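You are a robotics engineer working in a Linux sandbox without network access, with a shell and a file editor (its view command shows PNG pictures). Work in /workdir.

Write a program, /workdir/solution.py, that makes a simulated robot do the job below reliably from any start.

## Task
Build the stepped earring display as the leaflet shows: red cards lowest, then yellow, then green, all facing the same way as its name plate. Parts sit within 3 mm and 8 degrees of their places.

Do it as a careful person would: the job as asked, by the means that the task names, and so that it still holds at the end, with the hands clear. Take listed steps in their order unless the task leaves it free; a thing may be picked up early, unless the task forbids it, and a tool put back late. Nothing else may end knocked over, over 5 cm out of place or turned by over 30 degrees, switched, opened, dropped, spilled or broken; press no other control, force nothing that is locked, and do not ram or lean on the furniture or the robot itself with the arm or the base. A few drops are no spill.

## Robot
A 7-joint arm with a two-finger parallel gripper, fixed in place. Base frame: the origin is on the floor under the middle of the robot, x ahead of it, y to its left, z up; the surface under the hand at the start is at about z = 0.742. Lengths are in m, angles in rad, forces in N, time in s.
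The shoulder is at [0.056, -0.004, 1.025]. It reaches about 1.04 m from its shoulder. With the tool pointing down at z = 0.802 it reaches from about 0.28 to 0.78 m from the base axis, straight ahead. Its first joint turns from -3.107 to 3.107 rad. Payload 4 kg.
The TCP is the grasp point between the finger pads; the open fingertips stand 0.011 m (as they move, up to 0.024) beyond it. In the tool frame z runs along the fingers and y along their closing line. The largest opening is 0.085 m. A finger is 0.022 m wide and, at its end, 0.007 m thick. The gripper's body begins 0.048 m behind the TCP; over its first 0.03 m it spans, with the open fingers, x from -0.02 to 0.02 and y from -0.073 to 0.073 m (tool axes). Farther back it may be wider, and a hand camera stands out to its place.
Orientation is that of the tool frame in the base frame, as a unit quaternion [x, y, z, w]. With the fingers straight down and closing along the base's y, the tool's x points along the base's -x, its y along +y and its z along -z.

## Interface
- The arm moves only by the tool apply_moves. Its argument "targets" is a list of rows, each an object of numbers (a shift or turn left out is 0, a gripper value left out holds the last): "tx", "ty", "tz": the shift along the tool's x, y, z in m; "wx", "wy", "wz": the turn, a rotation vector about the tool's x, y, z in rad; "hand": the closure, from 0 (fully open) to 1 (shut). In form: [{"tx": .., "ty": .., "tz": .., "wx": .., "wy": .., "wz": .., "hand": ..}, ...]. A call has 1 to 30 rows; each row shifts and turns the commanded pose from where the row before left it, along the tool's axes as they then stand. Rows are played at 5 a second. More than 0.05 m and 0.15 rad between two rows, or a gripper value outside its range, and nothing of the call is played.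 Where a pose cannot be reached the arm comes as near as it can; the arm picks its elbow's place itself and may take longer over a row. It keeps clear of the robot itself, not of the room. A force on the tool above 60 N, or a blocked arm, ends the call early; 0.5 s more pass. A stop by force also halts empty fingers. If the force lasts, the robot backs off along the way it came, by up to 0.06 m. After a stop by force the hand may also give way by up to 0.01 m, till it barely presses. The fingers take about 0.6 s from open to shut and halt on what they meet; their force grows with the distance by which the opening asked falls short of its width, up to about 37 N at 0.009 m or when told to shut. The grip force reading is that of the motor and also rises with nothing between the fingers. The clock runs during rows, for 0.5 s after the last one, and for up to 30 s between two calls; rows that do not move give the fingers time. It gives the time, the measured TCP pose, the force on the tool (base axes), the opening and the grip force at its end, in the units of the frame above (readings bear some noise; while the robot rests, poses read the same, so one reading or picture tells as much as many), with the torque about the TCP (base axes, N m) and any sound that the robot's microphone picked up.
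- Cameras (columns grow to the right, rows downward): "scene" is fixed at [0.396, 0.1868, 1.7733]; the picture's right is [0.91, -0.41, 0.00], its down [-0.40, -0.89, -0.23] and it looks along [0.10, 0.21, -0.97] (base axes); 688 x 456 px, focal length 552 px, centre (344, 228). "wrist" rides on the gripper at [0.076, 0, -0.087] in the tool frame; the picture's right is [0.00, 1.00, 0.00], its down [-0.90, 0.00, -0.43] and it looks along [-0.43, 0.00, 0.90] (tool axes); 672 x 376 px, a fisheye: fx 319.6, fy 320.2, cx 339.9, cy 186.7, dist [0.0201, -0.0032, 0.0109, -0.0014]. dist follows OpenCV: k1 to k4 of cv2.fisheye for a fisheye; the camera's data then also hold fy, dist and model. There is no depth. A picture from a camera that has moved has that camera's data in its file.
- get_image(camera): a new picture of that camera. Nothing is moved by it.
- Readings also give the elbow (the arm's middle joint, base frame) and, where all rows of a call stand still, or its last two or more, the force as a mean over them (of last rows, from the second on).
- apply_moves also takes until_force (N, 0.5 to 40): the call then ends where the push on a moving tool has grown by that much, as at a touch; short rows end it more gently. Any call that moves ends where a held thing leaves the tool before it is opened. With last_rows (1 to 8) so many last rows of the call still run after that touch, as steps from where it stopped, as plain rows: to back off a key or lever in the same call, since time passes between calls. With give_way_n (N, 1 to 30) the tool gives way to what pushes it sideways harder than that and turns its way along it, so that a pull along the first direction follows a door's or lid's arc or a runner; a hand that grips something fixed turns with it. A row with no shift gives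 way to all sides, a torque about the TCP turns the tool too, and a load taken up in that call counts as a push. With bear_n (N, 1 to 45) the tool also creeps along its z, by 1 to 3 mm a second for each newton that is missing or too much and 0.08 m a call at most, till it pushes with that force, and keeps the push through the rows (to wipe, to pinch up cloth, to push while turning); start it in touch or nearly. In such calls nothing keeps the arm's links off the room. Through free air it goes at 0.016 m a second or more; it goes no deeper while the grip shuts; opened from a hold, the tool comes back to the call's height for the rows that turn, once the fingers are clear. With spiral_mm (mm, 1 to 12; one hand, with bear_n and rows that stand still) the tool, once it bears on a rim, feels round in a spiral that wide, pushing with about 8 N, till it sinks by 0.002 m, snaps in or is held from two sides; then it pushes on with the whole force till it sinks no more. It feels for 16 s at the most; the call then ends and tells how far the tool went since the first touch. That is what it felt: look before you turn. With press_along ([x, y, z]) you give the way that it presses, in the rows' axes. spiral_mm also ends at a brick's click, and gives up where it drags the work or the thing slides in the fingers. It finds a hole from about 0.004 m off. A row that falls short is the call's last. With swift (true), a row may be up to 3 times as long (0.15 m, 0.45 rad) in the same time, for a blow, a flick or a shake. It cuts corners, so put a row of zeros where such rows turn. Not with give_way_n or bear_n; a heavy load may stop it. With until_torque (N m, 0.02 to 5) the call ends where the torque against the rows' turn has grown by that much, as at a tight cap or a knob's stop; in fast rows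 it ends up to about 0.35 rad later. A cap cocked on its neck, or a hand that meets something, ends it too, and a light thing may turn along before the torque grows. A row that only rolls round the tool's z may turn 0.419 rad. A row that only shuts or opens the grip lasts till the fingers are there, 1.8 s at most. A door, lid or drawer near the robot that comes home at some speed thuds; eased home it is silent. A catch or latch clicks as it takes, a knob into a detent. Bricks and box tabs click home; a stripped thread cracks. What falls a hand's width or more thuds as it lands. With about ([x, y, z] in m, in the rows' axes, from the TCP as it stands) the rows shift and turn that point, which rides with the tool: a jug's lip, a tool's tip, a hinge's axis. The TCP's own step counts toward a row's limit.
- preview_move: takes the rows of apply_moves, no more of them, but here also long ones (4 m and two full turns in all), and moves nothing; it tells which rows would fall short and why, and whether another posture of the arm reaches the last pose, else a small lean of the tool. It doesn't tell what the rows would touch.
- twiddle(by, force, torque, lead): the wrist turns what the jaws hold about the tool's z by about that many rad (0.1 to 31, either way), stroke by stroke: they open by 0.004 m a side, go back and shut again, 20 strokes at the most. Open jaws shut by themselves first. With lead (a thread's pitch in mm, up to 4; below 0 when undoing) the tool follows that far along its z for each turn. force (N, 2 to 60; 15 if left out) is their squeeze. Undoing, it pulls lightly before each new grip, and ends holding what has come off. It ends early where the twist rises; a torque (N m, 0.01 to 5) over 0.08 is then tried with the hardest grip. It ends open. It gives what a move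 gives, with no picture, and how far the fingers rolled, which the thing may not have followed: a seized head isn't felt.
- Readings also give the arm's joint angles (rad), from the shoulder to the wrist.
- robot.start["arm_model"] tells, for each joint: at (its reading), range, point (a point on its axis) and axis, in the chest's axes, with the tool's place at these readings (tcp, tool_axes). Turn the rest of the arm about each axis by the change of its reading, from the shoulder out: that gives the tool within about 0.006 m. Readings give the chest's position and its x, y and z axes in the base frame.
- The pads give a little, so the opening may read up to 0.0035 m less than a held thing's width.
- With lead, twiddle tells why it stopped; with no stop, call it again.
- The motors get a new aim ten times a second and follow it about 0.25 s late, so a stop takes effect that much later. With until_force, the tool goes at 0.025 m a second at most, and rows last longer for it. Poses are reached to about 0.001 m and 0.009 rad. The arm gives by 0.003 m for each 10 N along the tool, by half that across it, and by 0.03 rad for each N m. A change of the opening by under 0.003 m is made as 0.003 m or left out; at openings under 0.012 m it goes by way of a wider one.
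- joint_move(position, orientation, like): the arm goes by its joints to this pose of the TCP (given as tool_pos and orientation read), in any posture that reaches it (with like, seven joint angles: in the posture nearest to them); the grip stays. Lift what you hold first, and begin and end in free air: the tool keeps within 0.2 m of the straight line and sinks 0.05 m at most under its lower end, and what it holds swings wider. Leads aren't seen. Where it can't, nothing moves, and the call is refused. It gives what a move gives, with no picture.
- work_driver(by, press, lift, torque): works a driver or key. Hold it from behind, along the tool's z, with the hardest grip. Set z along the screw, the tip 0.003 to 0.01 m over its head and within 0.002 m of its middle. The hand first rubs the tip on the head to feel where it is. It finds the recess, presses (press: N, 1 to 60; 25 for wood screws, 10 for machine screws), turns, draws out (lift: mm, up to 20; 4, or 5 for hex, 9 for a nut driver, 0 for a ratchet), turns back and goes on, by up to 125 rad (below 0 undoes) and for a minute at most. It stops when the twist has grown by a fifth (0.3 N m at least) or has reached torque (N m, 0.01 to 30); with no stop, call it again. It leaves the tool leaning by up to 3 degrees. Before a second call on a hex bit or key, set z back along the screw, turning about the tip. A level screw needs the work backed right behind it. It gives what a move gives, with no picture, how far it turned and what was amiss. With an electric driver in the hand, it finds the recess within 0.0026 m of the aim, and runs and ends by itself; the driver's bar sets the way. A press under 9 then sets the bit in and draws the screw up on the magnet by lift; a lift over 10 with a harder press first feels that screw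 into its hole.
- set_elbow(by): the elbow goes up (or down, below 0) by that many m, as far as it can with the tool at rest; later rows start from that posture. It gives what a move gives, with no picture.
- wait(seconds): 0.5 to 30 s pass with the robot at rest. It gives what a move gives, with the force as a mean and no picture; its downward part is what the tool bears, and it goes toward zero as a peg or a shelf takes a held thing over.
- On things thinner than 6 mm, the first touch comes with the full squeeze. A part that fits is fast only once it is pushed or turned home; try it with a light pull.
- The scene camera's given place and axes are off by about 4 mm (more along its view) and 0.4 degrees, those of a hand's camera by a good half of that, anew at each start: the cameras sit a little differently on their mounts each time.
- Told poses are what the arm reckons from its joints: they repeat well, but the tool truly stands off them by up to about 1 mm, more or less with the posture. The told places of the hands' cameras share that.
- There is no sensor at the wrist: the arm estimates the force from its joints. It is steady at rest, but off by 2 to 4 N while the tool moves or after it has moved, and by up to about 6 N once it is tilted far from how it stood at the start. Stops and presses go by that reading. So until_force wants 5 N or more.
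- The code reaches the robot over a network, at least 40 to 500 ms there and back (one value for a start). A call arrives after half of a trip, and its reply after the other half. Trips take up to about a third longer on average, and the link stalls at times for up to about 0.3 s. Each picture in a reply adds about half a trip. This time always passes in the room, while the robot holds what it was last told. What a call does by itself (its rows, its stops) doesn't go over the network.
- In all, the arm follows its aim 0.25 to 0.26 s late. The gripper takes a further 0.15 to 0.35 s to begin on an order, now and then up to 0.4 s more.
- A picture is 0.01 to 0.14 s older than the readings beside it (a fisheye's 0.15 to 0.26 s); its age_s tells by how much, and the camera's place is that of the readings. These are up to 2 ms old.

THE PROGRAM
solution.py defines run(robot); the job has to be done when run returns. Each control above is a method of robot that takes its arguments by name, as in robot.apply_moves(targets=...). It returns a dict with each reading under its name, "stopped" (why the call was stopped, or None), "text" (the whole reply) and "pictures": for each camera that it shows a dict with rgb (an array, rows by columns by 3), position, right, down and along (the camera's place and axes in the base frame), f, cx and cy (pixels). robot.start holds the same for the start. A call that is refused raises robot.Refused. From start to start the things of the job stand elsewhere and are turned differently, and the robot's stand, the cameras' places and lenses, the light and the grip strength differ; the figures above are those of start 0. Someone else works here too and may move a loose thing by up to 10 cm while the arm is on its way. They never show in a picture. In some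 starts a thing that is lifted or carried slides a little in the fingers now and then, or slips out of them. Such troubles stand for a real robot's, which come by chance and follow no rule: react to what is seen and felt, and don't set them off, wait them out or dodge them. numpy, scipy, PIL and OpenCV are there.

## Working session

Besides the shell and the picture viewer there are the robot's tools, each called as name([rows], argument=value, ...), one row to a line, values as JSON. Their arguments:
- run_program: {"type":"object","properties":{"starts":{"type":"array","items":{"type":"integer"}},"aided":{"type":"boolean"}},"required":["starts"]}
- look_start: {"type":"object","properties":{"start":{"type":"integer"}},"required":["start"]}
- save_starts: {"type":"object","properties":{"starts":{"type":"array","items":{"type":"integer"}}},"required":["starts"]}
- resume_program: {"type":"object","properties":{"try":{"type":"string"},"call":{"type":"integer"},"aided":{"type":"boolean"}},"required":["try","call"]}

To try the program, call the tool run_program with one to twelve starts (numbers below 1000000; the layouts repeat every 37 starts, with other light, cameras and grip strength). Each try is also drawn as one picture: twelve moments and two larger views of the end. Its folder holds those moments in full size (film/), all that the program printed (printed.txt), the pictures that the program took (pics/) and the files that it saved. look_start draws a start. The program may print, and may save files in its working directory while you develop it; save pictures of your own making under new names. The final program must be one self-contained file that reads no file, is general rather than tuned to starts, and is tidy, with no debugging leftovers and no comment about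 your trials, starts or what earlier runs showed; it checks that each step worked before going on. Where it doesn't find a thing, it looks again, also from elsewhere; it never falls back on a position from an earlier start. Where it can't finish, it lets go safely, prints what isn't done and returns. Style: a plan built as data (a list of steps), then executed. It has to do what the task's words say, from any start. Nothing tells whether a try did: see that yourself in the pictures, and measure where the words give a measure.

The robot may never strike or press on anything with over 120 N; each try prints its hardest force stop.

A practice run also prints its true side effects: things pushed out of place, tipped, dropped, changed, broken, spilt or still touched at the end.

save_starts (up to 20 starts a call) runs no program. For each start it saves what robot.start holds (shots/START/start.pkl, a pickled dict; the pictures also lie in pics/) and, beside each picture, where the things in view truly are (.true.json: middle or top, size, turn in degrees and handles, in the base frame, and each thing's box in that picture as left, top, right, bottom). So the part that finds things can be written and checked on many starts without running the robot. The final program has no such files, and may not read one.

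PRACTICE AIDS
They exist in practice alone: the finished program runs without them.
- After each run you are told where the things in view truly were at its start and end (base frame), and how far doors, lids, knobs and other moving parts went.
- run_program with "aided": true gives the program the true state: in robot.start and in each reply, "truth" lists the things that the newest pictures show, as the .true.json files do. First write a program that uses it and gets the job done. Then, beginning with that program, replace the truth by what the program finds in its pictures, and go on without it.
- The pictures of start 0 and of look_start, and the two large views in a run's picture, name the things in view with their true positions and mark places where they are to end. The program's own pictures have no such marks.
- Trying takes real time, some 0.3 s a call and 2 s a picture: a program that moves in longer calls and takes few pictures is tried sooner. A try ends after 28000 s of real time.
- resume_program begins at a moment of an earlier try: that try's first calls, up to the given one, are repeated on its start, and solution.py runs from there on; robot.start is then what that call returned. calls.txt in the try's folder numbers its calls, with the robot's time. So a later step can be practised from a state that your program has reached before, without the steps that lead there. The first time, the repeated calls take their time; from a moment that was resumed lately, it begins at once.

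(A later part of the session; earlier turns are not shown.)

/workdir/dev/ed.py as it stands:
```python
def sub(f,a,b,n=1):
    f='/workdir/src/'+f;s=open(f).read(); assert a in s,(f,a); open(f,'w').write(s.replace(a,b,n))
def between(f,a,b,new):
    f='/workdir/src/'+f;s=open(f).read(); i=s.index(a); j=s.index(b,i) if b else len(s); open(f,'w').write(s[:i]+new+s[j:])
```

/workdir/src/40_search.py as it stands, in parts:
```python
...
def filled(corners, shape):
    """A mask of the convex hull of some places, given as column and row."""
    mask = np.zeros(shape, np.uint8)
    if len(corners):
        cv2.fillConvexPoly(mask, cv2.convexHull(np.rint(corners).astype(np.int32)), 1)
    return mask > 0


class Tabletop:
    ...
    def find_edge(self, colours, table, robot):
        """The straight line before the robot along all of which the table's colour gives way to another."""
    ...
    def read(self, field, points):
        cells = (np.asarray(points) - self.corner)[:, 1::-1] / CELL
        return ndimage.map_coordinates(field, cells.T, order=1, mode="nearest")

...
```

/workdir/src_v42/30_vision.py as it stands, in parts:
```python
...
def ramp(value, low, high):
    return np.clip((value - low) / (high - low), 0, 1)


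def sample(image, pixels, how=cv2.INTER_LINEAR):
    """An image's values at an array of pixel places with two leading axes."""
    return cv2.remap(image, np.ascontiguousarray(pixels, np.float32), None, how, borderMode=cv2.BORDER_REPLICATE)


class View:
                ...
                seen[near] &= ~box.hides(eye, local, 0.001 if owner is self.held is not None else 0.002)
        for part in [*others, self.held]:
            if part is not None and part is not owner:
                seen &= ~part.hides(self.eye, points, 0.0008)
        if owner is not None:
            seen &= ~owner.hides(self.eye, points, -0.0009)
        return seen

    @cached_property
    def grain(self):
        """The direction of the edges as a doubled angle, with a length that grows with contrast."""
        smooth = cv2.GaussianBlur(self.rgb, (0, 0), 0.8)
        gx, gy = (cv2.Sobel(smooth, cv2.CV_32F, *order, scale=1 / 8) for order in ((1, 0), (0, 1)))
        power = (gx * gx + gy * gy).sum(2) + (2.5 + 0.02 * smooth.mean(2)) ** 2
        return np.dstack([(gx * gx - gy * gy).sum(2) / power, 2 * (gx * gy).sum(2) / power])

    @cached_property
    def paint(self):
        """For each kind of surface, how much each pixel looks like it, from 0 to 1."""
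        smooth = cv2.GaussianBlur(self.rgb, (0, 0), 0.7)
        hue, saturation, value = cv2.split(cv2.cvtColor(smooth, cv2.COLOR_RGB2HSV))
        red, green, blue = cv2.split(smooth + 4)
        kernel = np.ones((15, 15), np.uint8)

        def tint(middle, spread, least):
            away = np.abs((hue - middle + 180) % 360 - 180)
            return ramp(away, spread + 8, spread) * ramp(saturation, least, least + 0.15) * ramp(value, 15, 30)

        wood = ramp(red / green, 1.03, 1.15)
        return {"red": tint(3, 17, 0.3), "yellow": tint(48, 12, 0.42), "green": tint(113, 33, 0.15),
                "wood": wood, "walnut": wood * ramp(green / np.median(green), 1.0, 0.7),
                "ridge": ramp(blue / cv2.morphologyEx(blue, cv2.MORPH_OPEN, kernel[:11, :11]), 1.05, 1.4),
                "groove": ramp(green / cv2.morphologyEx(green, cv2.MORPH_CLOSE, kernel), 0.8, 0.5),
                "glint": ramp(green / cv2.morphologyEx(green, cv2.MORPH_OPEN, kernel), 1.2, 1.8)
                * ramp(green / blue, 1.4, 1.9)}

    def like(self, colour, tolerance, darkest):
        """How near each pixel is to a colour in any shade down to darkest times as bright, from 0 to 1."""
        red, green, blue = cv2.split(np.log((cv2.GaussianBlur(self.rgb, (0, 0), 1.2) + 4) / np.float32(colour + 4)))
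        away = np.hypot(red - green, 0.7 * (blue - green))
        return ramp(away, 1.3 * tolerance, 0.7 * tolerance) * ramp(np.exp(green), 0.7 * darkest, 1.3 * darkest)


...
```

```bash
cd /workdir && cat src/60_bench.py; cat runs/046_start161/out.txt; ls -la runs/046_start161 runs/046_start161/pics
```

```text
# ---------------------------------------------------------------- looking round

TABLE = 0.742             # about; the true height is measured

# Camera place, point looked at and roll of the hand. Places are counted from the base on the
# table: to the right, away from the robot and up.
GLANCE = (((-0.1, -0.05, 0.37), (-0.12, 0, 0), 0.8), ((0, 0, 0.37), (0, 0, 0), 0.0),
          ((0.1, -0.05, 0.37), (0.12, 0, 0), -0.8))
PLATE_SIGHTS = (((0.06, -0.27, 0.27), (0, -0.08, 0), -1.6), ((-0.06, -0.27, 0.27), (0, -0.08, 0), 1.6))
CLOSE_UP = (((0.1, -0.12, 0.31), (0.02, 0, 0.04), -1.2), ((0, -0.02, 0.32), (0, 0, 0.04), 0.0),
            ((-0.1, -0.12, 0.31), (-0.02, 0, 0.04), 1.2))
AROUND = (((0.16, 0, 0.3), (0, 0, 0), -1.2), ((0.02, -0.17, 0.3), (0, 0, 0), -1.2), ((0, 0.06, 0.3), (0, 0, 0), 0.0),
          ((-0.04, -0.03, 0.3), (0, 0, 0), 0.8), ((-0.16, 0, 0.3), (0, 0, 0), 1.2))
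OVERVIEW = (((0.26, -0.32, 0.28), (0.24, -0.10, 0), -2.2), ((0.25, -0.08, 0.36), (0.27, -0.06, 0), -1.2),
            ((0.12, -0.10, 0.33), (0.02, -0.08, 0), -1.6), ((0.00, 0.00, 0.36), (0.00, -0.08, 0), 0.0),
            ((-0.12, -0.10, 0.33), (-0.02, -0.08, 0), 1.6), ((-0.25, -0.14, 0.34), (-0.27, -0.08, 0), 1.2),
            ((-0.30, -0.40, 0.27), (-0.26, -0.14, 0), 1.9), ((-0.12, -0.30, 0.26), (-0.14, -0.10, 0), 2.4))


class Bench:
    """What stands on the table, and the looking that keeps this up to date."""

    def __init__(self, robot):
        self.robot, self.arm = robot, Arm(robot)
        self.mount = np.eye(4)
        self.camera = inverse(self.arm.tool) @ View(robot.start["pictures"]["wrist"], self.mount).told
        self.table = TABLE
        self.built, self.loose = [], []     # the display so far, its base first; the other parts
        self.lost = []                      # parts that have gone astray, as they were last known
        self.top = None
        self.held = None                    # the part in the fingers, in the tool's frame

    def snap(self):
        picture = self.robot.get_image(camera="wrist")["pictures"]["wrist"]
        held = self.held and Part(self.held.kind, self.arm.tool @ self.held.pose)
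        return View(picture, self.mount, self.arm.tool, self.arm.opening, held)

    def frame_at(self, point):
        """Axes on the table under a point: x to the robot's right, y away from it."""
        return pose((*point[:2], self.table), (0, 0, self.arm.bearing(point) - np.pi / 2))

    def viewpoint(self, eye, target, roll):
        """A tool pose in reach that shows target, clear of the fingers, from about eye."""
        for ease in np.linspace(0, 1, 21):
            sight = unit(target - eye)
            lean = unit(np.cross(-UP, sight)) * np.arccos(-sight[2])
            T = tool_pose(eye, self.arm.bearing(eye) + roll * (1 - ease / 2), lean)
            T = T @ turn(y=0.25) @ shift(*-self.camera[:3, 3])
            if self.arm.strain(T) < 1:
                return T
            eye = eye + 0.02 * self.arm.outward(eye) * np.sign(0.55 - np.linalg.norm(self.arm.wrist(T)))
        raise Trouble("a place cannot be looked at")

    def look(self, frame, sights):
        """Pictures from high above the table, one for each row of eye, target and roll."""
        views = []
        for eye, target, roll in sights:
            self.arm.swing(self.viewpoint(apply(frame, eye), apply(frame, target), roll))
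            views.append(self.snap())
        return views

    @property
    def base(self):
        return self.built[0]

    def others(self, *parts):
        return [part for part in self.built + self.loose if part not in parts]

    def find_base(self):
        """Looks for the base, first where the scene camera points and then to both sides."""
        scene = self.robot.start["pictures"]["scene"]
        eye, along = np.array(scene["position"]), np.array(scene["along"])
        ahead = 0.55 * self.arm.outward(eye + along * (TABLE - eye[2]) / along[2])
        frames = [self.frame_at(self.arm.shoulder + apply(turn(z=swing), ahead)) for swing in (0, -0.7, 0.7, -1.4)]
        self.arm.unfold(self.viewpoint(*apply(frames[0], GLANCE[0][:2]), GLANCE[0][2]))
        for frame in frames:
            views = self.look(frame, GLANCE)
            for guess in Chart(views, frame[:3, 3], 0.4).guesses("base", 2):
                base = Part("base", guess)
                fit(views, [[base]], FLOATING, radius=8, calibrate=True)
                if is_there(views, base, []):
                    return base, views
                for view in views:
                    view.pose = view.told
        raise Trouble("the base is not found")

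    def survey(self):
        """Finds every part, and with them the table's height and how the camera sits on the hand."""
        base, views = self.find_base()
        self.mount, self.table = inverse(views[0].told) @ views[0].pose, base.pose[2, 3]
        frame = self.frame_at(base.middle)
        views += self.look(frame, OVERVIEW)
        fit(views, [[base]], FLOATING, calibrate=True)
        self.built, self.table = [base], base.pose[2, 3]
        self.loose = self.chart(views).search("rail", 6, self.built)
        fit(views, [[part] for part in self.others()], FLOATING, radius=2, calibrate=True)
        self.mount, self.table = inverse(views[0].told) @ views[0].pose, base.pose[2, 3]
        self.take_stock(views)
        self.face_base(views)
        under_robot = pose((*self.arm.shoulder[:2], self.table), frame[:3, :3])
        self.top = Tabletop(self.chart(views), self.others(), under_robot)

    def missing(self, kind):
        """How many parts of a kind are not accounted for."""
        return KIT[kind] - [part.kind for part in [*self.others(), self.held] if part].count(kind)

    def strays(self, kind):
        return [part for part in self.lost if part.kind == kind][:max(0, self.missing(kind))]

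    def forget_found(self):
        self.lost = [part for kind in KIT for part in self.strays(kind)]

    def lose_held(self):
        """The held part has left the fingers; it counts as lost until it is seen again."""
        if self.held:
            self.lost.append(Part(self.held.kind, self.arm.tool @ self.held.pose))
        self.held = None

    def take_stock(self, views):
        """Checks that the standing parts are still there and searches for others that stand."""
        for part in list(self.loose):
            if part.slotted:
                fit_in_slot(views, part, self.others(part))
            fit_standing(views, part, self.others(part))
            if not is_there(views, part, self.others(part)):
                self.loose.remove(part)
                self.lost.append(Part(part.kind, part.pose))
        chart = self.chart(views)
        for family, count in (("rail", 6), ("post", 10), ("card", 18), ("rail", 12), ("post", 20), ("card", 45)):
            if any(SHAPES[kind].family == family and self.missing(kind) > 0 for kind in KIT):
                for part in chart.search(family, count, self.others()):
                    if self.missing(part.kind) > 0:
                        self.loose.append(part)
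        self.forget_found()
        print("  stock", len(self.loose), "RESCUE missing" * any(map(self.missing, KIT)), [kind for kind in KIT if self.missing(kind)])  # DEBUG

    def haunts(self, part, earlier):
        """Where to look for a lost part: at its last places, then at the likeliest ones of the whole table."""
        yield from (part.middle, *earlier)
        frame = self.frame_at(self.base.middle)
        views = self.look(frame, OVERVIEW)
        tiles = apply(frame, list(itertools.product((-0.375, -0.125, 0.125, 0.375), (-0.25, 0), [0])))
        sightings = [find_fallen(views, part, tile, self.top, self.others()) for tile in tiles]
        for sighting in sorted(sightings, key=lambda sighting: -sighting.merit)[:4]:
            yield sighting.part.middle
        yield apply(self.frame_at(part.middle), (0.04, -0.04, 0))

    def seek(self, part, earlier=()):
        """Finds out how a lost part lies. Gives the pictures of it."""
        sightings = []
        for place in self.haunts(part, earlier):
            frame = self.frame_at(place) @ shift(y=np.clip(self.top.from_things([place])[0] - 0.07, -0.15, 0))
            sightings.append(find_fallen(self.look(frame, AROUND), part, frame[:3, 3], self.top, self.others()))
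            if sightings[-1].merit > (0.5 if part.shape.family == "post" else 0.66):
                break
        merit, found, views = max(sightings, key=lambda sighting: sighting.merit)
        if merit < 0.42:
            raise Trouble(f"a fallen {part.kind} is not found")
        print("  found", views[-1].index, mm(found.middle))  # DEBUG
        part.pose = found.pose
        if part.shape.family == "post":
            part.pose = part.pose @ turn(z=np.arctan2(part.pose[2, 1], part.pose[2, 0]))
        return views

    def find_display(self, views):
        """Finds the display again, also where it has been moved."""
        here = self.base.pose

        def found_near(guess):
            carry(self.built, guess @ turn(z=np.pi * (guess[:3, 0] @ here[:3, 0] < 0)))
            fit(views, [self.built], LEVEL, radius=8)
            return agreement(views, self.built) > 0.45

        if not found_near(here) and not any(map(found_near, Chart(views, here[:3, 3], 0.3).guesses("base", 5))):
            carry(self.built, here)
            raise Trouble("the display is not found")

    def look_again(self, attempt):
        """Looks the whole table over, from other places at each attempt."""
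        aside = turn(z=2.4 * attempt) @ shift(x=0.03) @ turn(z=-2.4 * attempt)
        views = self.look(self.frame_at(self.base.middle) @ aside, OVERVIEW)
        self.find_display(views)
        return views

    def chart(self, views):
        return Chart(views, apply(self.frame_at(self.base.middle), (0, -0.08, 0)), 0.5)

    def face_base(self, views):
        """Turns the base's frame so that its front is the side with the name plate.

        Only the near side shows; where that is plain wood, the plate is on the far one.
        """
        near, far = sorted((self.base.pose @ turn(z=angle) for angle in (0, np.pi)),
                           key=lambda T: -T[:3, 1] @ self.arm.outward(T[:3, 3]))
        contrast = plate_contrast(views, near)
        if contrast < 1.5:
            contrast = plate_contrast(self.look(self.frame_at(self.base.middle), PLATE_SIGHTS), near) or contrast
        print("plate", plate_contrast(views, near), contrast)  # DEBUG
        if not contrast:
            raise Trouble("the sides of the base cannot be seen")
        self.base.pose = near if contrast > 1.27 else far


  stock 16  []
plate 2.445741891860962 2.445741891860962
runs/046_start161:
total 3212
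drwxr-xr-x   4 agent agent    4096 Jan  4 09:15 .
drwxr-xr-x 111 agent agent    4096 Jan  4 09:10 ..
-rw-r--r--   1 agent agent     469 Jan  1  1970 calls.txt
drwxr-xr-x   2 agent agent    4096 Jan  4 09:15 film
-rw-r--r--   1 agent agent 1441712 Jan  1  1970 film.png
-rw-r--r--   1 agent agent    1462 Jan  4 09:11 moves.txt
-rw-r--r--   1 agent agent      57 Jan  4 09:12 out.txt
drwxr-xr-x   2 agent agent    4096 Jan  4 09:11 pics
-rw-r--r--   1 agent agent       0 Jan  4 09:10 printed.txt
-rw-r--r--   1 agent agent  111751 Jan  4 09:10 solution.py
-rw-r--r--   1 agent agent 1701992 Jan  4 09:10 start.pkl

runs/046_start161/pics:
total 4224
drwxr-xr-x 2 agent agent   4096 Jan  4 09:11 .
drwxr-xr-x 4 agent agent   4096 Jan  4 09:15 ..
-rw-r--r-- 1 agent agent    199 Jan  1  1970 000_scene.json
-rw-r--r-- 1 agent agent 527775 Jan  1  1970 000_scene.png
-rw-r--r-- 1 agent agent    272 Jan  1  1970 000_wrist.json
-rw-r--r-- 1 agent agent 318620 Jan  1  1970 000_wrist.png
-rw-r--r-- 1 agent agent    278 Jan  1  1970 004_wrist.json
-rw-r--r-- 1 agent agent 327317 Jan  1  1970 004_wrist.png
-rw-r--r-- 1 agent agent    276 Jan  1  1970 006_wrist.json
-rw-r--r-- 1 agent agent 296347 Jan  1  1970 006_wrist.png
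-rw-r--r-- 1 agent agent    275 Jan  1  1970 009_wrist.json
-rw-r--r-- 1 agent agent 306245 Jan  1  1970 009_wrist.png
-rw-r--r-- 1 agent agent    274 Jan  1  1970 012_wrist.json
-rw-r--r-- 1 agent agent 313089 Jan  1  1970 012_wrist.png
-rw-r--r-- 1 agent agent    277 Jan  1  1970 014_wrist.json
-rw-r--r-- 1 agent agent 288245 Jan  1  1970 014_wrist.png
-rw-r--r-- 1 agent agent    275 Jan  1  1970 017_wrist.json
-rw-r--r-- 1 agent agent 310354 Jan  1  1970 017_wrist.png
-rw-r--r-- 1 agent agent    278 Jan  1  1970 020_wrist.json
-rw-r--r-- 1 agent agent 293969 Jan  1  1970 020_wrist.png
-rw-r--r-- 1 agent agent    275 Jan  1  1970 022_wrist.json
-rw-r--r-- 1 agent agent 313717 Jan  1  1970 022_wrist.png
-rw-r--r-- 1 agent agent    276 Jan  1  1970 025_wrist.json
-rw-r--r-- 1 agent agent 293208 Jan  1  1970 025_wrist.png
-rw-r--r-- 1 agent agent    272 Jan  1  1970 028_wrist.json
-rw-r--r-- 1 agent agent 329322 Jan  1  1970 028_wrist.png
-rw-r--r-- 1 agent agent    275 Jan  1  1970 030_wrist.json
-rw-r--r-- 1 agent agent 324649 Jan  1  1970 030_wrist.png
```

```bash
cd /workdir && cat src/40_search.py src/45_fallen.py; dmesg 2>/dev/null | tail -5
```

```text
# ---------------------------------------------------------------- searching

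CELL = 0.002


def spots(xs, ys):
    return np.array(list(itertools.product(xs, ys)), float)


def ring(radius):
    return circle(np.zeros(3), radius, 0.01)[:, :2]


def probes(family):
    """What a standing part looks like from above: rows of surface, height, places and weight."""
    if family == "base":
        xs, ys = np.linspace(-0.118, 0.118, 12), np.linspace(-0.073, 0.073, 8)
        around = np.vstack([spots(xs, (-0.09, 0.09)), spots((-0.135, 0.135), ys)])
        within = np.vstack([spots(xs, ys[[0, 3, 4, -1]]), spots(xs[[0, -1]], ys)])
        return [("walnut", BOARD, within, 0.6), ("walnut", BOARD, around, -0.6),
                ("glint", BOARD + 0.011, spots((-PIN_X, PIN_X), (-ROW_PITCH, 0, ROW_PITCH)), 0.6),
                ("glint", BOARD + 0.011, within, -0.6)]
    if family == "rail":
        xs = [-PIN_X, PIN_X, *(k * SLOT_PITCH + d for k in (-1, 0, 1) for d in np.linspace(-0.019, 0.019, 4))]
        return [("groove", BOARD, spots(xs, [0]), 1.2), ("groove", BOARD, spots(xs, (-0.009, 0.009)), -0.7),
                ("groove", BOARD, spots((-0.093, -0.031, 0.031, 0.093), [0]), -0.5),
                ("wood", BOARD, spots(xs, (-0.008, 0.008)), 0.2)]
    if family == "post":
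        return [("yellow", height, ring(radius), weight)
                for height in (0.008, 0.024) for radius, weight in ((0.005, 0.5), (0.024, -0.5))]
    top, xs = SLOT_FLOOR + CARD_HEIGHT, np.linspace(-0.02, 0.02, 9)
    return [("ridge", top, spots(xs, [0]), 1.3), ("ridge", top, spots(xs, (-0.006, 0.006)), -1.0),
            ("ridge", top, spots((-0.028, 0.028), [0]), -0.3)]


class Chart:
    """Pictures laid over one another on level planes above a square of the table."""

    def __init__(self, views, middle, half):
        self.views, self.corner = views, middle - [half, half, 0]
        ticks = np.arange(0, 2 * half, CELL)
        self.grid = self.corner + np.stack([*np.meshgrid(ticks, ticks), np.zeros((len(ticks),) * 2)], -1)
        self.layers = {}

    def places(self, view, height):
        """Where each cell lies in a picture, and whether it shows there."""
        points = self.grid + height * UP
        coarse = points[::3, ::3]
        seen = view.sees(coarse.reshape(-1, 3)).reshape(coarse.shape[:2])
        return view.project(points), seen.repeat(3, 0).repeat(3, 1)[:len(points), :len(points)]

    def layer(self, surface, height):
        if (surface, height) not in self.layers:
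            total, count = 0, 0.3
            for view in self.views:
                pixels, seen = self.places(view, height)
                total, count = total + seen * sample(view.paint[surface], pixels), count + seen
            self.layers[surface, height] = cv2.GaussianBlur((total / count).astype(np.float32), (0, 0), 0.8)
        return self.layers[surface, height]

    def guesses(self, family, count):
        """The likeliest poses of a standing part of this family, the best first."""
        turns = {"post": 1, "card": 24}.get(family, 90)
        best, best_angle = np.full(self.grid.shape[:2], -np.inf), np.zeros(self.grid.shape[:2])
        rows = probes(family)
        half = int(max(np.linalg.norm(row[2], axis=1).max() for row in rows) / CELL) + 2
        for angle in np.arange(turns) * np.pi / turns:
            kernels = {}
            for surface, height, places, weight in rows:
                kernel = kernels.setdefault((surface, height), np.zeros((2 * half + 1,) * 2, np.float32))
                cells = np.rint(places @ turn(z=angle)[:2, :2].T / CELL).astype(int) + half
                np.add.at(kernel, (cells[:, 1], cells[:, 0]), weight / len(places))
            score = sum(cv2.filter2D(self.layer(*key), -1, kernel, borderType=cv2.BORDER_CONSTANT)
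                        for key, kernel in kernels.items())
            best_angle[score > best] = angle
            best = np.maximum(best, score)
        peaks = np.argwhere((best == ndimage.maximum_filter(best, 11)) & (best > 0.1))
        peaks = sorted(map(tuple, peaks), key=lambda cell: -best[cell])[:count]
        self.debug = [best[cell] for cell in peaks]  # DEBUG
        return [pose(self.grid[cell], (0, 0, best_angle[cell])) for cell in peaks]

    def search(self, family, count, known):
        """The standing parts of a family, other than the known ones, that the pictures bear out."""
        found = []
        for guess in self.guesses(family, count):
            if any(part.shape.family == family and distance(part.pose, guess) < 0.012 for part in known):
                continue
            if family == "card":
                part = Part("red card", raised(guess, SLOT_FLOOR), slotted=True)
                fit_standing(self.views, part, known)
                found.append(max((Part(f"{colour} card", part.pose @ turn(z=angle), slotted=True)
                                  for colour in COLOURS for angle in (0, np.pi)),
                                 key=lambda card: colouring(self.views, card, known)))
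            else:
                for kind in (kind for kind in SHAPES if SHAPES[kind].family == family):
                    found.append(Part(kind, guess))
                    fit_standing(self.views, found[-1], known)
        kept = []
        for part in sorted(found, key=lambda part: -agreement(self.views, [part], known)):
            if is_there(self.views, part, known + kept):
                kept.append(part)
        return kept


def filled(corners, shape):
    """A mask of the convex hull of some places, given as column and row."""
    mask = np.zeros(shape, np.uint8)
    if len(corners):
        cv2.fillConvexPoly(mask, cv2.convexHull(np.rint(corners).astype(np.int32)), 1)
    return mask > 0


class Tabletop:
    """The table's colour and extent, the cards' holder, and the things that are not of this job.

    edge is a pose on the table's near edge before the robot, with its y pointing inland.
    """

    def __init__(self, chart, known, robot):
        self.corner, self.grid = chart.corner, chart.grid
        around = apply(known[0].pose, list(itertools.product(np.linspace(-0.16, 0.16, 40), (-0.095, 0.095), [0])))
        self.colour = np.median(np.vstack([sample(view.rgb, view.project(around)[None])[0, view.sees(around, known)]
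                                           for view in chart.views]), axis=0)
        bare = np.zeros(self.grid.shape[:2], bool)
        votes, colours = np.zeros(bare.shape), []
        for view in chart.views:
            pixels, seen = chart.places(view, 0)
            alike = ndimage.binary_opening(sample(view.like(self.colour, 0.08, 0.3), pixels) > 0.5, iterations=2)
            bare |= seen & alike
            votes += seen * (alike - 0.5)
            colours.append(np.ma.array(sample(view.rgb, pixels), mask=np.dstack([~seen] * 3)))
        self.edge = self.find_edge(np.ma.median(np.ma.array(colours), axis=0).filled(0), votes > 0, robot)
        inside = (self.grid - self.edge[:3, 3]) @ self.edge[:3, 1] > 0
        labels = ndimage.label(ndimage.binary_opening(inside & (votes > 0), iterations=3))[0]
        self.top = self.footprint(self.grid[labels == np.bincount(labels.ravel(), minlength=2)[1:].argmax() + 1])
        covered = self.top & ~bare
        for part in known:
            if not part.slotted:
                covered &= ~self.footprint(part.skin)
        covered = ndimage.binary_fill_holes(ndimage.binary_opening(covered, np.ones((7, 7))))
        covered = ndimage.binary_propagation(ndimage.binary_erosion(covered, iterations=12), mask=covered)
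        cards = self.footprint([part.middle for part in known if part.slotted])
        self.holder = ndimage.binary_propagation(cards & covered, mask=covered)
        self.things = covered & ~self.holder
        self.fields = [CELL * (ndimage.distance_transform_edt(~mask) - ndimage.distance_transform_edt(mask))
                       for mask in (self.things, self.holder)]

    def find_edge(self, colours, table, robot):
        """The straight line before the robot along all of which the table's colour gives way to another."""
        def step(edge):
            inland, outside = sample(layers, (apply(edge, sides) - self.corner)[..., :2] / CELL)
            change = np.linalg.norm(np.median(inland - outside, axis=0)[1:])
            return (inland - outside)[:, 0].mean() + 3 * min(change, 0.25) * inland[:, 0].mean() ** 3

        layers = cv2.GaussianBlur(np.dstack([table, np.log(colours + 4)]), (0, 0), 1)
        sides = np.array([[(x, y, 0) for x in np.linspace(-0.3, 0.4, 70)] for y in (0.005, -0.005)])
        return max((robot @ turn(z=angle) @ shift(y=ahead)
                    for angle in np.arange(-0.4, 0.4, 0.008) for ahead in np.arange(0.12, 0.6, 0.003)), key=step)

    def footprint(self, points):
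        return filled((np.reshape(points, (-1, 3)) - self.corner)[:, :2] / CELL, self.grid.shape[:2])

    def read(self, field, points):
        cells = (np.asarray(points) - self.corner)[:, 1::-1] / CELL
        return ndimage.map_coordinates(field, cells.T, order=1, mode="nearest")

    def from_things(self, points):
        """How far points lie from the other things, seen from above; below 0 over them."""
        return self.read(self.fields[0], points)

    def from_holder(self, points):
        return self.read(self.fields[1], points)

    def inland(self, points):
        return apply(inverse(self.edge), points)[..., 1]


def share(views, part, others, surface, *axes):
    """How much the points of a grid in a part's frame look like a kind of surface."""
    points = apply(part.pose, list(itertools.product(*axes)))
    votes = [sample(view.paint[surface], view.project(points)[None])[0, view.sees(points, set(others) - {part})]
             for view in views]
    return float(np.concatenate([[0], *votes]).mean())


def band_share(views, card, others):
    heights = CARD_HEIGHT - np.array([0.004, 0.008, 0.013])
    return share(views, card, others, card.kind.split()[0], np.linspace(-0.019, 0.019, 9), [0], heights)


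def colouring(views, part, others):
    """How far a part has its own colour in the pictures, up to 1."""
    if part.shape.family == "post":
        return share(views, part, others, "yellow", [0], [0], np.linspace(0.1, 0.9, 9) * part.shape.height)
    if part.shape.family != "card":
        return share(views, part, others, "wood", np.linspace(-0.09, 0.09, 9), (-0.008, 0.008), [BOARD])
    views = [view for view in views if unit(part.middle - view.eye) @ part.pose[:3, 1] > 0.2]
    body = share(views, part, others, part.kind.split()[0], (-0.018, 0, 0.018), [0], (0.022, 0.029, 0.036))
    return band_share(views, part, others) - body


def is_there(views, part, others):
    """Whether there is room for a part, and both outline and colour speak for it."""
    least = {"base": 0.4, "rail": 0.68, "post": 0.48, "card": 0.42}[part.shape.family]
    return (all(other.gap([part.middle]) > 0.005 and other.gap(part.skin) > -0.0035 for other in others)
            and agreement(views, [part], others) > least and colouring(views, part, others) > 0.4)


def plate_contrast(views, base):
    """How much paler the middle of the base's front is than its ends, beside the name plate."""
    ratios = []
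    for view in views:
        if unit(apply(base, (0, -0.08, 0)) - view.eye) @ base[:3, 1] > 0.15:
            xs = np.linspace(-0.122, 0.122, 62)
            points = apply(base, [(x, -0.08, BOARD / 2) for x in xs])
            seen, green = view.sees(points), sample(view.rgb, view.project(points)[None])[0, :, 1] + 5
            plate, ends = green[seen & (np.abs(xs) < 0.09)], green[seen & (np.abs(xs) > 0.108)]
            if len(plate) > 15 and len(ends) > 2:
                ratios.append(np.percentile(plate, 60) / np.median(ends))
    return float(np.median(ratios)) if ratios else 0.0


# ---------------------------------------------------------------- finding a part that has fallen

VOXEL = 0.004
CARD_STOCK = np.array([1.2, 1.0, 0.96])     # a card's colour as a multiple of the table's

Sighting = namedtuple("Sighting", "merit part views")


def paints_of(view, kind, table_colour, others):
    """How much each pixel looks like the body and like the top of a part, leaving out known parts."""
    family = SHAPES[kind].family
    if family == "post":
        paints = np.dstack([view.paint["yellow"]] * 2)
    else:
        stock = view.like(table_colour * CARD_STOCK, 0.15, 0.6)
        stock *= 0.4 + 0.6 * ramp(view.rgb[..., 1] / table_colour[1], 0.6, 1.5)
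        paints = np.dstack([stock, np.maximum(stock, view.paint[kind.split()[0]])])
        paints *= 1 - view.like(table_colour, 0.08, 0.3)[..., None]
    paints = cv2.morphologyEx(paints.astype(np.float32), cv2.MORPH_CLOSE, np.ones((5, 5), np.uint8))
    for part in others:
        if part.shape.family == family:
            paints[filled(view.project(part.skin), paints.shape[:2])] = 0.1
    return cv2.GaussianBlur(paints, (0, 0), 1.2)


def cloud(views, paints, cells, top, others):
    """For each cell in space, the mean paints of the pictures that show it against the table."""
    def shows(view, points):
        behind = view.eye + (points - view.eye) * ((view.eye - top.corner)[2] / (view.eye - points)[:, 2:])
        return view.sees(points, others) & (top.read(1.0 * top.top, behind) > 0.5) & (top.from_things(behind) > 0.006)

    votes = np.array([sample(paint, view.project(cells.reshape(len(cells), -1, 3))).reshape(-1, 2)
                      for view, paint in zip(views, paints)])
    likely = np.flatnonzero(votes[..., 1].sum(0) > 1.0)
    seen = np.array([shows(view, cells.reshape(-1, 3)[likely]) for view in views])[..., None]
    field = np.zeros(votes.shape[1:])
    field[likely] = (votes[:, likely] * seen).sum(0) / (seen.sum(0) + 1.5)
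    return field.T.reshape(2, *cells.shape[:3])


def feelers(kind):
    """Rows of points round a part's middle, the paint that is asked for there, and its weight."""
    half = SHAPES[kind].height / 2
    if SHAPES[kind].family == "post":
        body = [(*place, z) for place in ring(0.006)[::3] for z in np.linspace(0.003 - half, half - 0.003, 5)]
        top = [(0, 0, half + z) for z in (0.004, 0.008, 0.011)]
        beside = [(*place, z) for place in ring(0.019)[::2] for z in (0.004 - half, 0, half - 0.004, half + 0.006)]
    else:
        xs = np.linspace(-0.018, 0.018, 4)
        body = list(itertools.product(xs, [0], np.linspace(-0.026, 0.01, 4)))
        top = list(itertools.product(xs, [0], (0.018, 0.026)))
        beside = [*itertools.product((-0.028, 0.028), [0], np.linspace(-0.026, 0.026, 4)),
                  *itertools.product(xs, [0], (-0.036, 0.036)),
                  *itertools.product((-0.018, 0.018), (-0.012, 0.012), (-0.026, 0.01))]
    return [(np.array(body), 0, 0.75), (np.array(top), 1, 0.25), (np.array(beside), 0, -0.7)]


def rough_poses(fields, corner, kind):
    """Poses in which a part fills one of the dense places of a cloud, by a random search."""
    random, rows = np.random.default_rng(0), feelers(kind)
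    dense = ndimage.gaussian_filter(fields[0] ** 2, 2)
    peaks = np.argwhere((dense == ndimage.maximum_filter(dense, 13)) & (dense > 0.005))
    for peak in sorted(peaks, key=lambda cell: -dense[tuple(cell)])[:5]:
        turns = Rotation.from_quat(random.normal(size=(300, 4))).as_matrix()
        middles, best = np.tile(peak * VOXEL, (len(turns), 1)), np.full(len(turns), -np.inf)
        for scale in np.geomspace(1, 0.06, 150):
            new_turns = Rotation.from_rotvec(random.normal(0, 0.35 * scale, middles.shape)).as_matrix() @ turns
            new_middles = middles + random.normal(0, 0.009 * scale, middles.shape)
            score = 0
            for points, paint, weight in rows:
                cells = (new_turns @ points.T + new_middles[..., None]).transpose(1, 0, 2) / VOXEL
                score += weight * ndimage.map_coordinates(fields[paint], cells, order=1).mean(1)
            better = score > best
            turns[better], middles[better], best[better] = new_turns[better], new_middles[better], score[better]
        kept = []
        for i in np.argsort(-best):
            if len(kept) < 6 and all(turns[i, :, 2] @ T[:3, 2] < 0.9 for T in kept):
                kept.append(pose(corner + middles[i], turns[i]) @ shift(z=-SHAPES[kind].height / 2))
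        yield from kept


def turned_over(part):
    """A part as it lies, and turned by half a turn about its x, its y and its z."""
    half = shift(z=part.shape.height / 2)
    return [Part(part.kind, part.pose @ half @ pose(rotation=spin) @ inverse(half))
            for spin in (np.zeros(3), *np.pi * AXES)]


def by_band(views, card, last, others):
    """The card turned so that its band is where the pictures show one.

    Where they show none, it has its back to them and is taken to have toppled from the pose last.
    """
    def likelihood(card):
        facing = np.mean([unit(card.middle - view.eye) @ card.pose[:3, 1] for view in views])
        return colouring(views, card, others) - 0.15 * facing + 0.04 * card.pose[:3, 0] @ last[:3, 0]

    return max(turned_over(card), key=likelihood)


def find_fallen(views, lost, near, top, others):
    """The likeliest pose of a lost part that lies anyhow near a point on the table."""
    def merit(part):
        points = part.skin
        gaps = [points[:, 2].min() - near[2], top.from_things([part.middle])[0] - 0.01]
        close = [other for other in others if distance(other.pose, part.pose) < 0.22]
        gaps += [other.gap(points) for other in close]
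        doubled = [np.mean(other.shape.solids[0].gap(apply(inverse(other.pose), points)) < 0.003)
                   for other in close if other.shape.family == "card"]
        return agreement(views, [part], others) + 30 * min(0.0, min(gaps) + 0.002) - sum(doubled) ** 2

    if lost.kind == "rail":
        guesses = [guess @ turn(y=slope) for height in np.arange(0, 0.1, 0.015) for slope in (0, 0.15, -0.15)
                   for guess in Chart(views, near + height * UP, 0.25).guesses("rail", 3)]
    else:
        cells = near - [0.16, 0.16, VOXEL] + VOXEL * np.stack(np.indices((80, 80, 42)), -1)
        fields = cloud(views, [paints_of(view, lost.kind, top.colour, others) for view in views], cells, top, others)
        guesses = rough_poses(fields, cells[0, 0, 0], lost.kind)
    found = [Part(lost.kind, guess) for guess in (lost.pose, *guesses)]
    for count in (len(found), 8, 4):
        found = found[:count]
        if lost.shape.family == "card":
            found = [by_band(views, card, lost.pose, others) for card in found]
        for part in found:
            fit(views, [[part]], FREE, others, radius=4)
        found.sort(key=merit, reverse=True)
    print("  fallen", *["%.2f z%.0f %s|" % (merit(p), 1000 * (p.middle[2] - near[2]), p.pose[2, :3].round(2)) for p in found[:3]])  # DEBUG
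    return Sighting(merit(found[0]), found[0], views)
```

```bash
cd /workdir && cat dev/ed.py && python - <<'E'
exec(open('dev/ed.py').read())
sub('30_vision','''    @cached_property
    def paint(self):
        """For each kind of surface, how much each pixel looks like it, from 0 to 1."""
''','''    def paint(self, surface):
        """How much each pixel looks like a kind of surface, from 0 to 1."""
        return self.paints[surface] / np.float32(255)

    @cached_property
    def paints(self):
''')
E
```

```text
def sub(f,a,b,n=1):
    f='/workdir/src/'+f;s=open(f).read(); assert a in s,(f,a); open(f,'w').write(s.replace(a,b,n))
def between(f,a,b,new):
    f='/workdir/src/'+f;s=open(f).read(); i=s.index(a); j=s.index(b,i) if b else len(s); open(f,'w').write(s[:i]+new+s[j:])Traceback (most recent call last):
  File "<stdin>", line 2, in <module>
  File "<string>", line 2, in sub
FileNotFoundError: [Errno 2] No such file or directory: '/workdir/src/30_vision'
```

```bash
cd /workdir && python - <<'E'
exec(open('dev/ed.py').read())
sub('30_vision.py','''    @cached_property
    def paint(self):
        """For each kind of surface, how much each pixel looks like it, from 0 to 1."""
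''','''    def paint(self, surface):
        """How much each pixel looks like a kind of surface, from 0 to 1."""
        return self.paints[surface] / np.float32(255)

    @cached_property
    def paints(self):
''')
between('30_vision.py','''        return {"red": tint''','''    def like(''','''        paints = {"red": tint(3, 17, 0.3), "yellow": tint(48, 12, 0.42), "green": tint(113, 33, 0.15),
                  "wood": wood, "walnut": wood * ramp(green / np.median(green), 1.0, 0.7),
                  "ridge": ramp(blue / cv2.morphologyEx(blue, cv2.MORPH_OPEN, kernel[:11, :11]), 1.05, 1.4),
                  "groove": ramp(green / cv2.morphologyEx(green, cv2.MORPH_CLOSE, kernel), 0.8, 0.5),
                  "glint": ramp(green / cv2.morphologyEx(green, cv2.MORPH_OPEN, kernel), 1.2, 1.8)
                  * ramp(green / blue, 1.4, 1.9)}
        return {surface: np.uint8(255 * paint + 0.5) for surface, paint in paints.items()}

''')
sub('40_search.py','view.paint[surface]','view.paint(surface)',2)
sub('45_fallen.py','view.paint["yellow"]','view.paint("yellow")')
sub('45_fallen.py','view.paint[kind.split()[0]]','view.paint(kind.split()[0])')
sub('40_search.py','''        votes, colours = np.zeros(bare.shape), []
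''','''        votes, count, colours = np.zeros(bare.shape), np.zeros(bare.shape, int), []
''')
sub('40_search.py','''            colours.append(np.ma.array(sample(view.rgb, pixels), mask=np.dstack([~seen] * 3)))
        self.edge = self.find_edge(np.ma.median(np.ma.array(colours), axis=0).filled(0), votes > 0, robot)
''','''            count += seen
            colours.append(np.uint8(sample(view.rgb, pixels)) * seen[..., None])
        middle = len(colours) - 1 - count // 2
        median = np.take_along_axis(np.sort(colours, axis=0), middle[None, ..., None], axis=0)[0]
        self.edge = self.find_edge(np.float32(median), votes > 0, robot)
''')
E
python dev/mem.py 046_start154
```

```text
import peak 87 now 87 shared 45
find_base peak 148 now 143 shared 54
  stock 16  []
take_stock peak 230 now 205 shared 54
plate 2.296563148498535 2.296563148498535
__init__ peak 234 now 212 shared 55
mount [ 2.3  0.1  0.4  5.2  0.3 -1.4] table 0.7365 16
[0.35 0.08 0.74] -1.3098516606624382 10874 31167 154859
base [630.6 207.6 744.5]; rail [490.7 225.9 745.5]; rail [439.5 179.4 745.5]; rail [394.7  86.  745.7]; tall post [737.7  28.7 766.7]; tall post [735.7 -44.  766.9]; short post [610.8  25.9 752.1]; short post [520.9 -41.  752.2]; yellow card [481.5 394.  772.2]; yellow card [578.7 498.  772.4]; green card [404.1 452.2 772. ]; green card [520.5 482.6 771.9]; red card [462.5 467.8 771.6]; yellow card [346.1 436.6 772.3]; red card [365.2 363.4 772. ]; green card [423.3 378.8 771.9]; red card [540.  409.2 772.3]; end peak 234 now 212 shared 55
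```

```bash
cd /workdir && cut -c1-150 runs/046_start174/out.txt | head -90
```

```text
  stock 16  []
plate 2.3985719680786133 2.3985719680786133
mount [ 2.9  1.2 -1.1 -1.1  1.8 -1.9] table 0.7416 16
tall post [-0.1   0.06  0.02] 44.8
 take cost 0.0 pitch 0 lean 0.0 0.0
  part 11 [-0.3 -0.2 -0.1 -0.  -0.   0. ] 0.77
  part 12 [-0.1  0.   0.   0.  -0.   0.2] 0.67
  shut 22.0 [1.1, -1.0, -0.9]
  slide 0.0 0.53 0.53  held 13 [-0.1 -0.1  0.1  0.2 -1.2  0. ] 0.58 22.0 
Noticed: the part has slipped out of the fingers.
 PLACED 21 [ 0.4 -0.6 -0.1 -0.  -0.   0. ] -0.17 -0.22
  stock 15 RESCUE missing ['tall post']
RESCUE tall post 151.4
  fallen 0.65 z12 [-0.79  0.61  0.  ]| 0.28 z27 [ 0.11 -0.72  0.68]| 0.25 z34 [ 0.57  0.21 -0.79]|
  found 26 [372.8 597.  753.5]
  direct inf side 5.3
  shut 21.5 [2.5, -3.5, -0.1]
  slide 0.0 0.61 0.61  held 27 [0.1 0.1 0.  1.7 0.  0. ] 0.62 21.5 
  set down [559.9 230.9 767. ] [ 0.  0. -1.] [ 1. -0.  0.]
  touched 1.2
RESCUE tall post 213.3
  fallen 0.71 z12 [0.91 0.41 0.  ]| 0.71 z12 [ 1. -0.  0.]| 0.43 z19 [-0.76 -0.54 -0.37]|
  found 32 [565.  221.1 753.3]
  direct 4.8 side 0.7
  shut 22.0 [-3.6, -1.2, 5.8]
  slide 0.0 0.68 0.68  held 33 [-0.1 -0.1  0.   1.3  0.1 -0. ] 0.69 22.0 
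Noticed: the part has slipped out of the fingers.
 PLACED 41 [ 1.6 -0.  -0.1  0.  -0.   0. ] -0.21 -0.16
  stock 15 RESCUE missing ['tall post']
RESCUE tall post 329.2
  fallen 0.67 z28 [-0.87 -0.5   0.  ]| 0.21 z40 [-0.8   0.21 -0.56]| 0.19 z44 [-0.54  0.39 -0.75]|
  found 46 [535.9 367.6 769.3]
  direct 22.6 side 5.1
  shut 22.0 [-0.1, -2.0, 0.8]
  slide 0.7 0.53 0.55  held 47 [-0.1 -0.1 -0.   1.4  0.4  0. ] 0.58 22.0 
  set down [559.9 230.9 767.9] [ 0.  0. -1.] [1. 0. 0.]
  touched 0.6
RESCUE tall post 391.4
  fallen 0.73 z11 [0.81 0.59 0.  ]| 0.72 z11 [ 1. -0.  0.]| 0.14 z13 [ 0.01 -0.85  0.53]|
  found 52 [564.7 220.5 752.9]
  direct 8.3 side 0.8
  shut 21.5 [1.6, -2.0, -0.5]
  slide 0.0 0.62 0.62  held 53 [ 0.3  0.1 -0.1  0.7 -0.4  0. ] 0.65 21.5 
  set down [559.9 190.9 776.6] [ 0.97 -0.   -0.26] [-0.  0.  1.]
Noticed: the part has met something on its way down.
 PLACED 61 [-4.4 -0.2  0.  -0.  -0.  -0. ] -0.07 -0.23
  stock 15  []
Noticed: the part has met something on its way down.
 PLACED 69 [ 3.9 -0.2  0.  -0.   0.   0. ] -0.14 0.02
  stock 15  []
Noticed: the part has met something on its way down.
 PLACED 77 [ 4.3  0.8 -0.   0.   0.   0. ] -0.06 0.14
  stock 15  []
  set down [559.9 190.9 776.6] [ 0.97 -0.   -0.26] [-0.  0.  1.]
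Noticed: the part has met something on its way down.
Noticed: 6 attempts have failed.
tall post [0.1  0.06 0.02] 606.4
Noticed: the part has met something on its way down.
 PLACED 85 [-0.4 -0.2  0.   0.   0.  -0. ] -0.14 0.00
  stock 15  []
Noticed: the part has met something on its way down.
 PLACED 93 [ 3.8 -1.8  0.   0.   0.  -0. ] -0.15 0.00
  stock 15  []
  set down [559.9 190.9 776.6] [ 0.97 -0.   -0.26] [-0.  0.  1.]
Noticed: the part has met something on its way down.
 PLACED 101 [ 2.4  0.8  0.  -0.   0.   0. ] -0.12 0.00
  stock 15  []
Noticed: the part has met something on its way down.
 PLACED 109 [ 2.4  0.2  0.  -0.   0.   0. ] -0.08 0.00
  stock 15  []
Noticed: the part has met something on its way down.
 PLACED 117 [-1.   2.3 -0.   0.   0.  -0. ] -0.15 0.00
  stock 15  []
  set down [559.9 190.9 776.6] [ 0.97 -0.   -0.26] [-0.  0.  1.]
Noticed: the part has met something on its way down.
Noticed: 6 attempts have failed.
short post [-0.1   0.    0.02] 886.3
  set down [559.9 190.9 776.6] [ 0.97 -0.   -0.26] [-0.  0.  1.]
Noticed: the part has met something on its way down.
 PLACED 125 [-1.2  1.3  0.  -0.  -0.  -0. ] 0.01 0.00
  stock 15  []
  set down [559.9 190.9 776.6] [ 0.97 -0.   -0.26] [-0.  0.  1.]
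Noticed: the part has met something on its way down.
 PLACED 133 [ 1.1 -0.3  0.  -0.   0.  -0. ] 0.00 0.00
  stock 15  []
  set down [559.9 190.9 776.6] [ 0.97 -0.   -0.26] [-0.  0.  1.]
Noticed: the part has met something on its way down.
 PLACED 141 [ 0.1 -0.3 -0.   0.   0.  -0. ] -0.02 0.02
  stock 15  []
  set down [559.9 190.9 776.6] [ 0.97 -0.   -0.26] [-0.  0.  1.]
```

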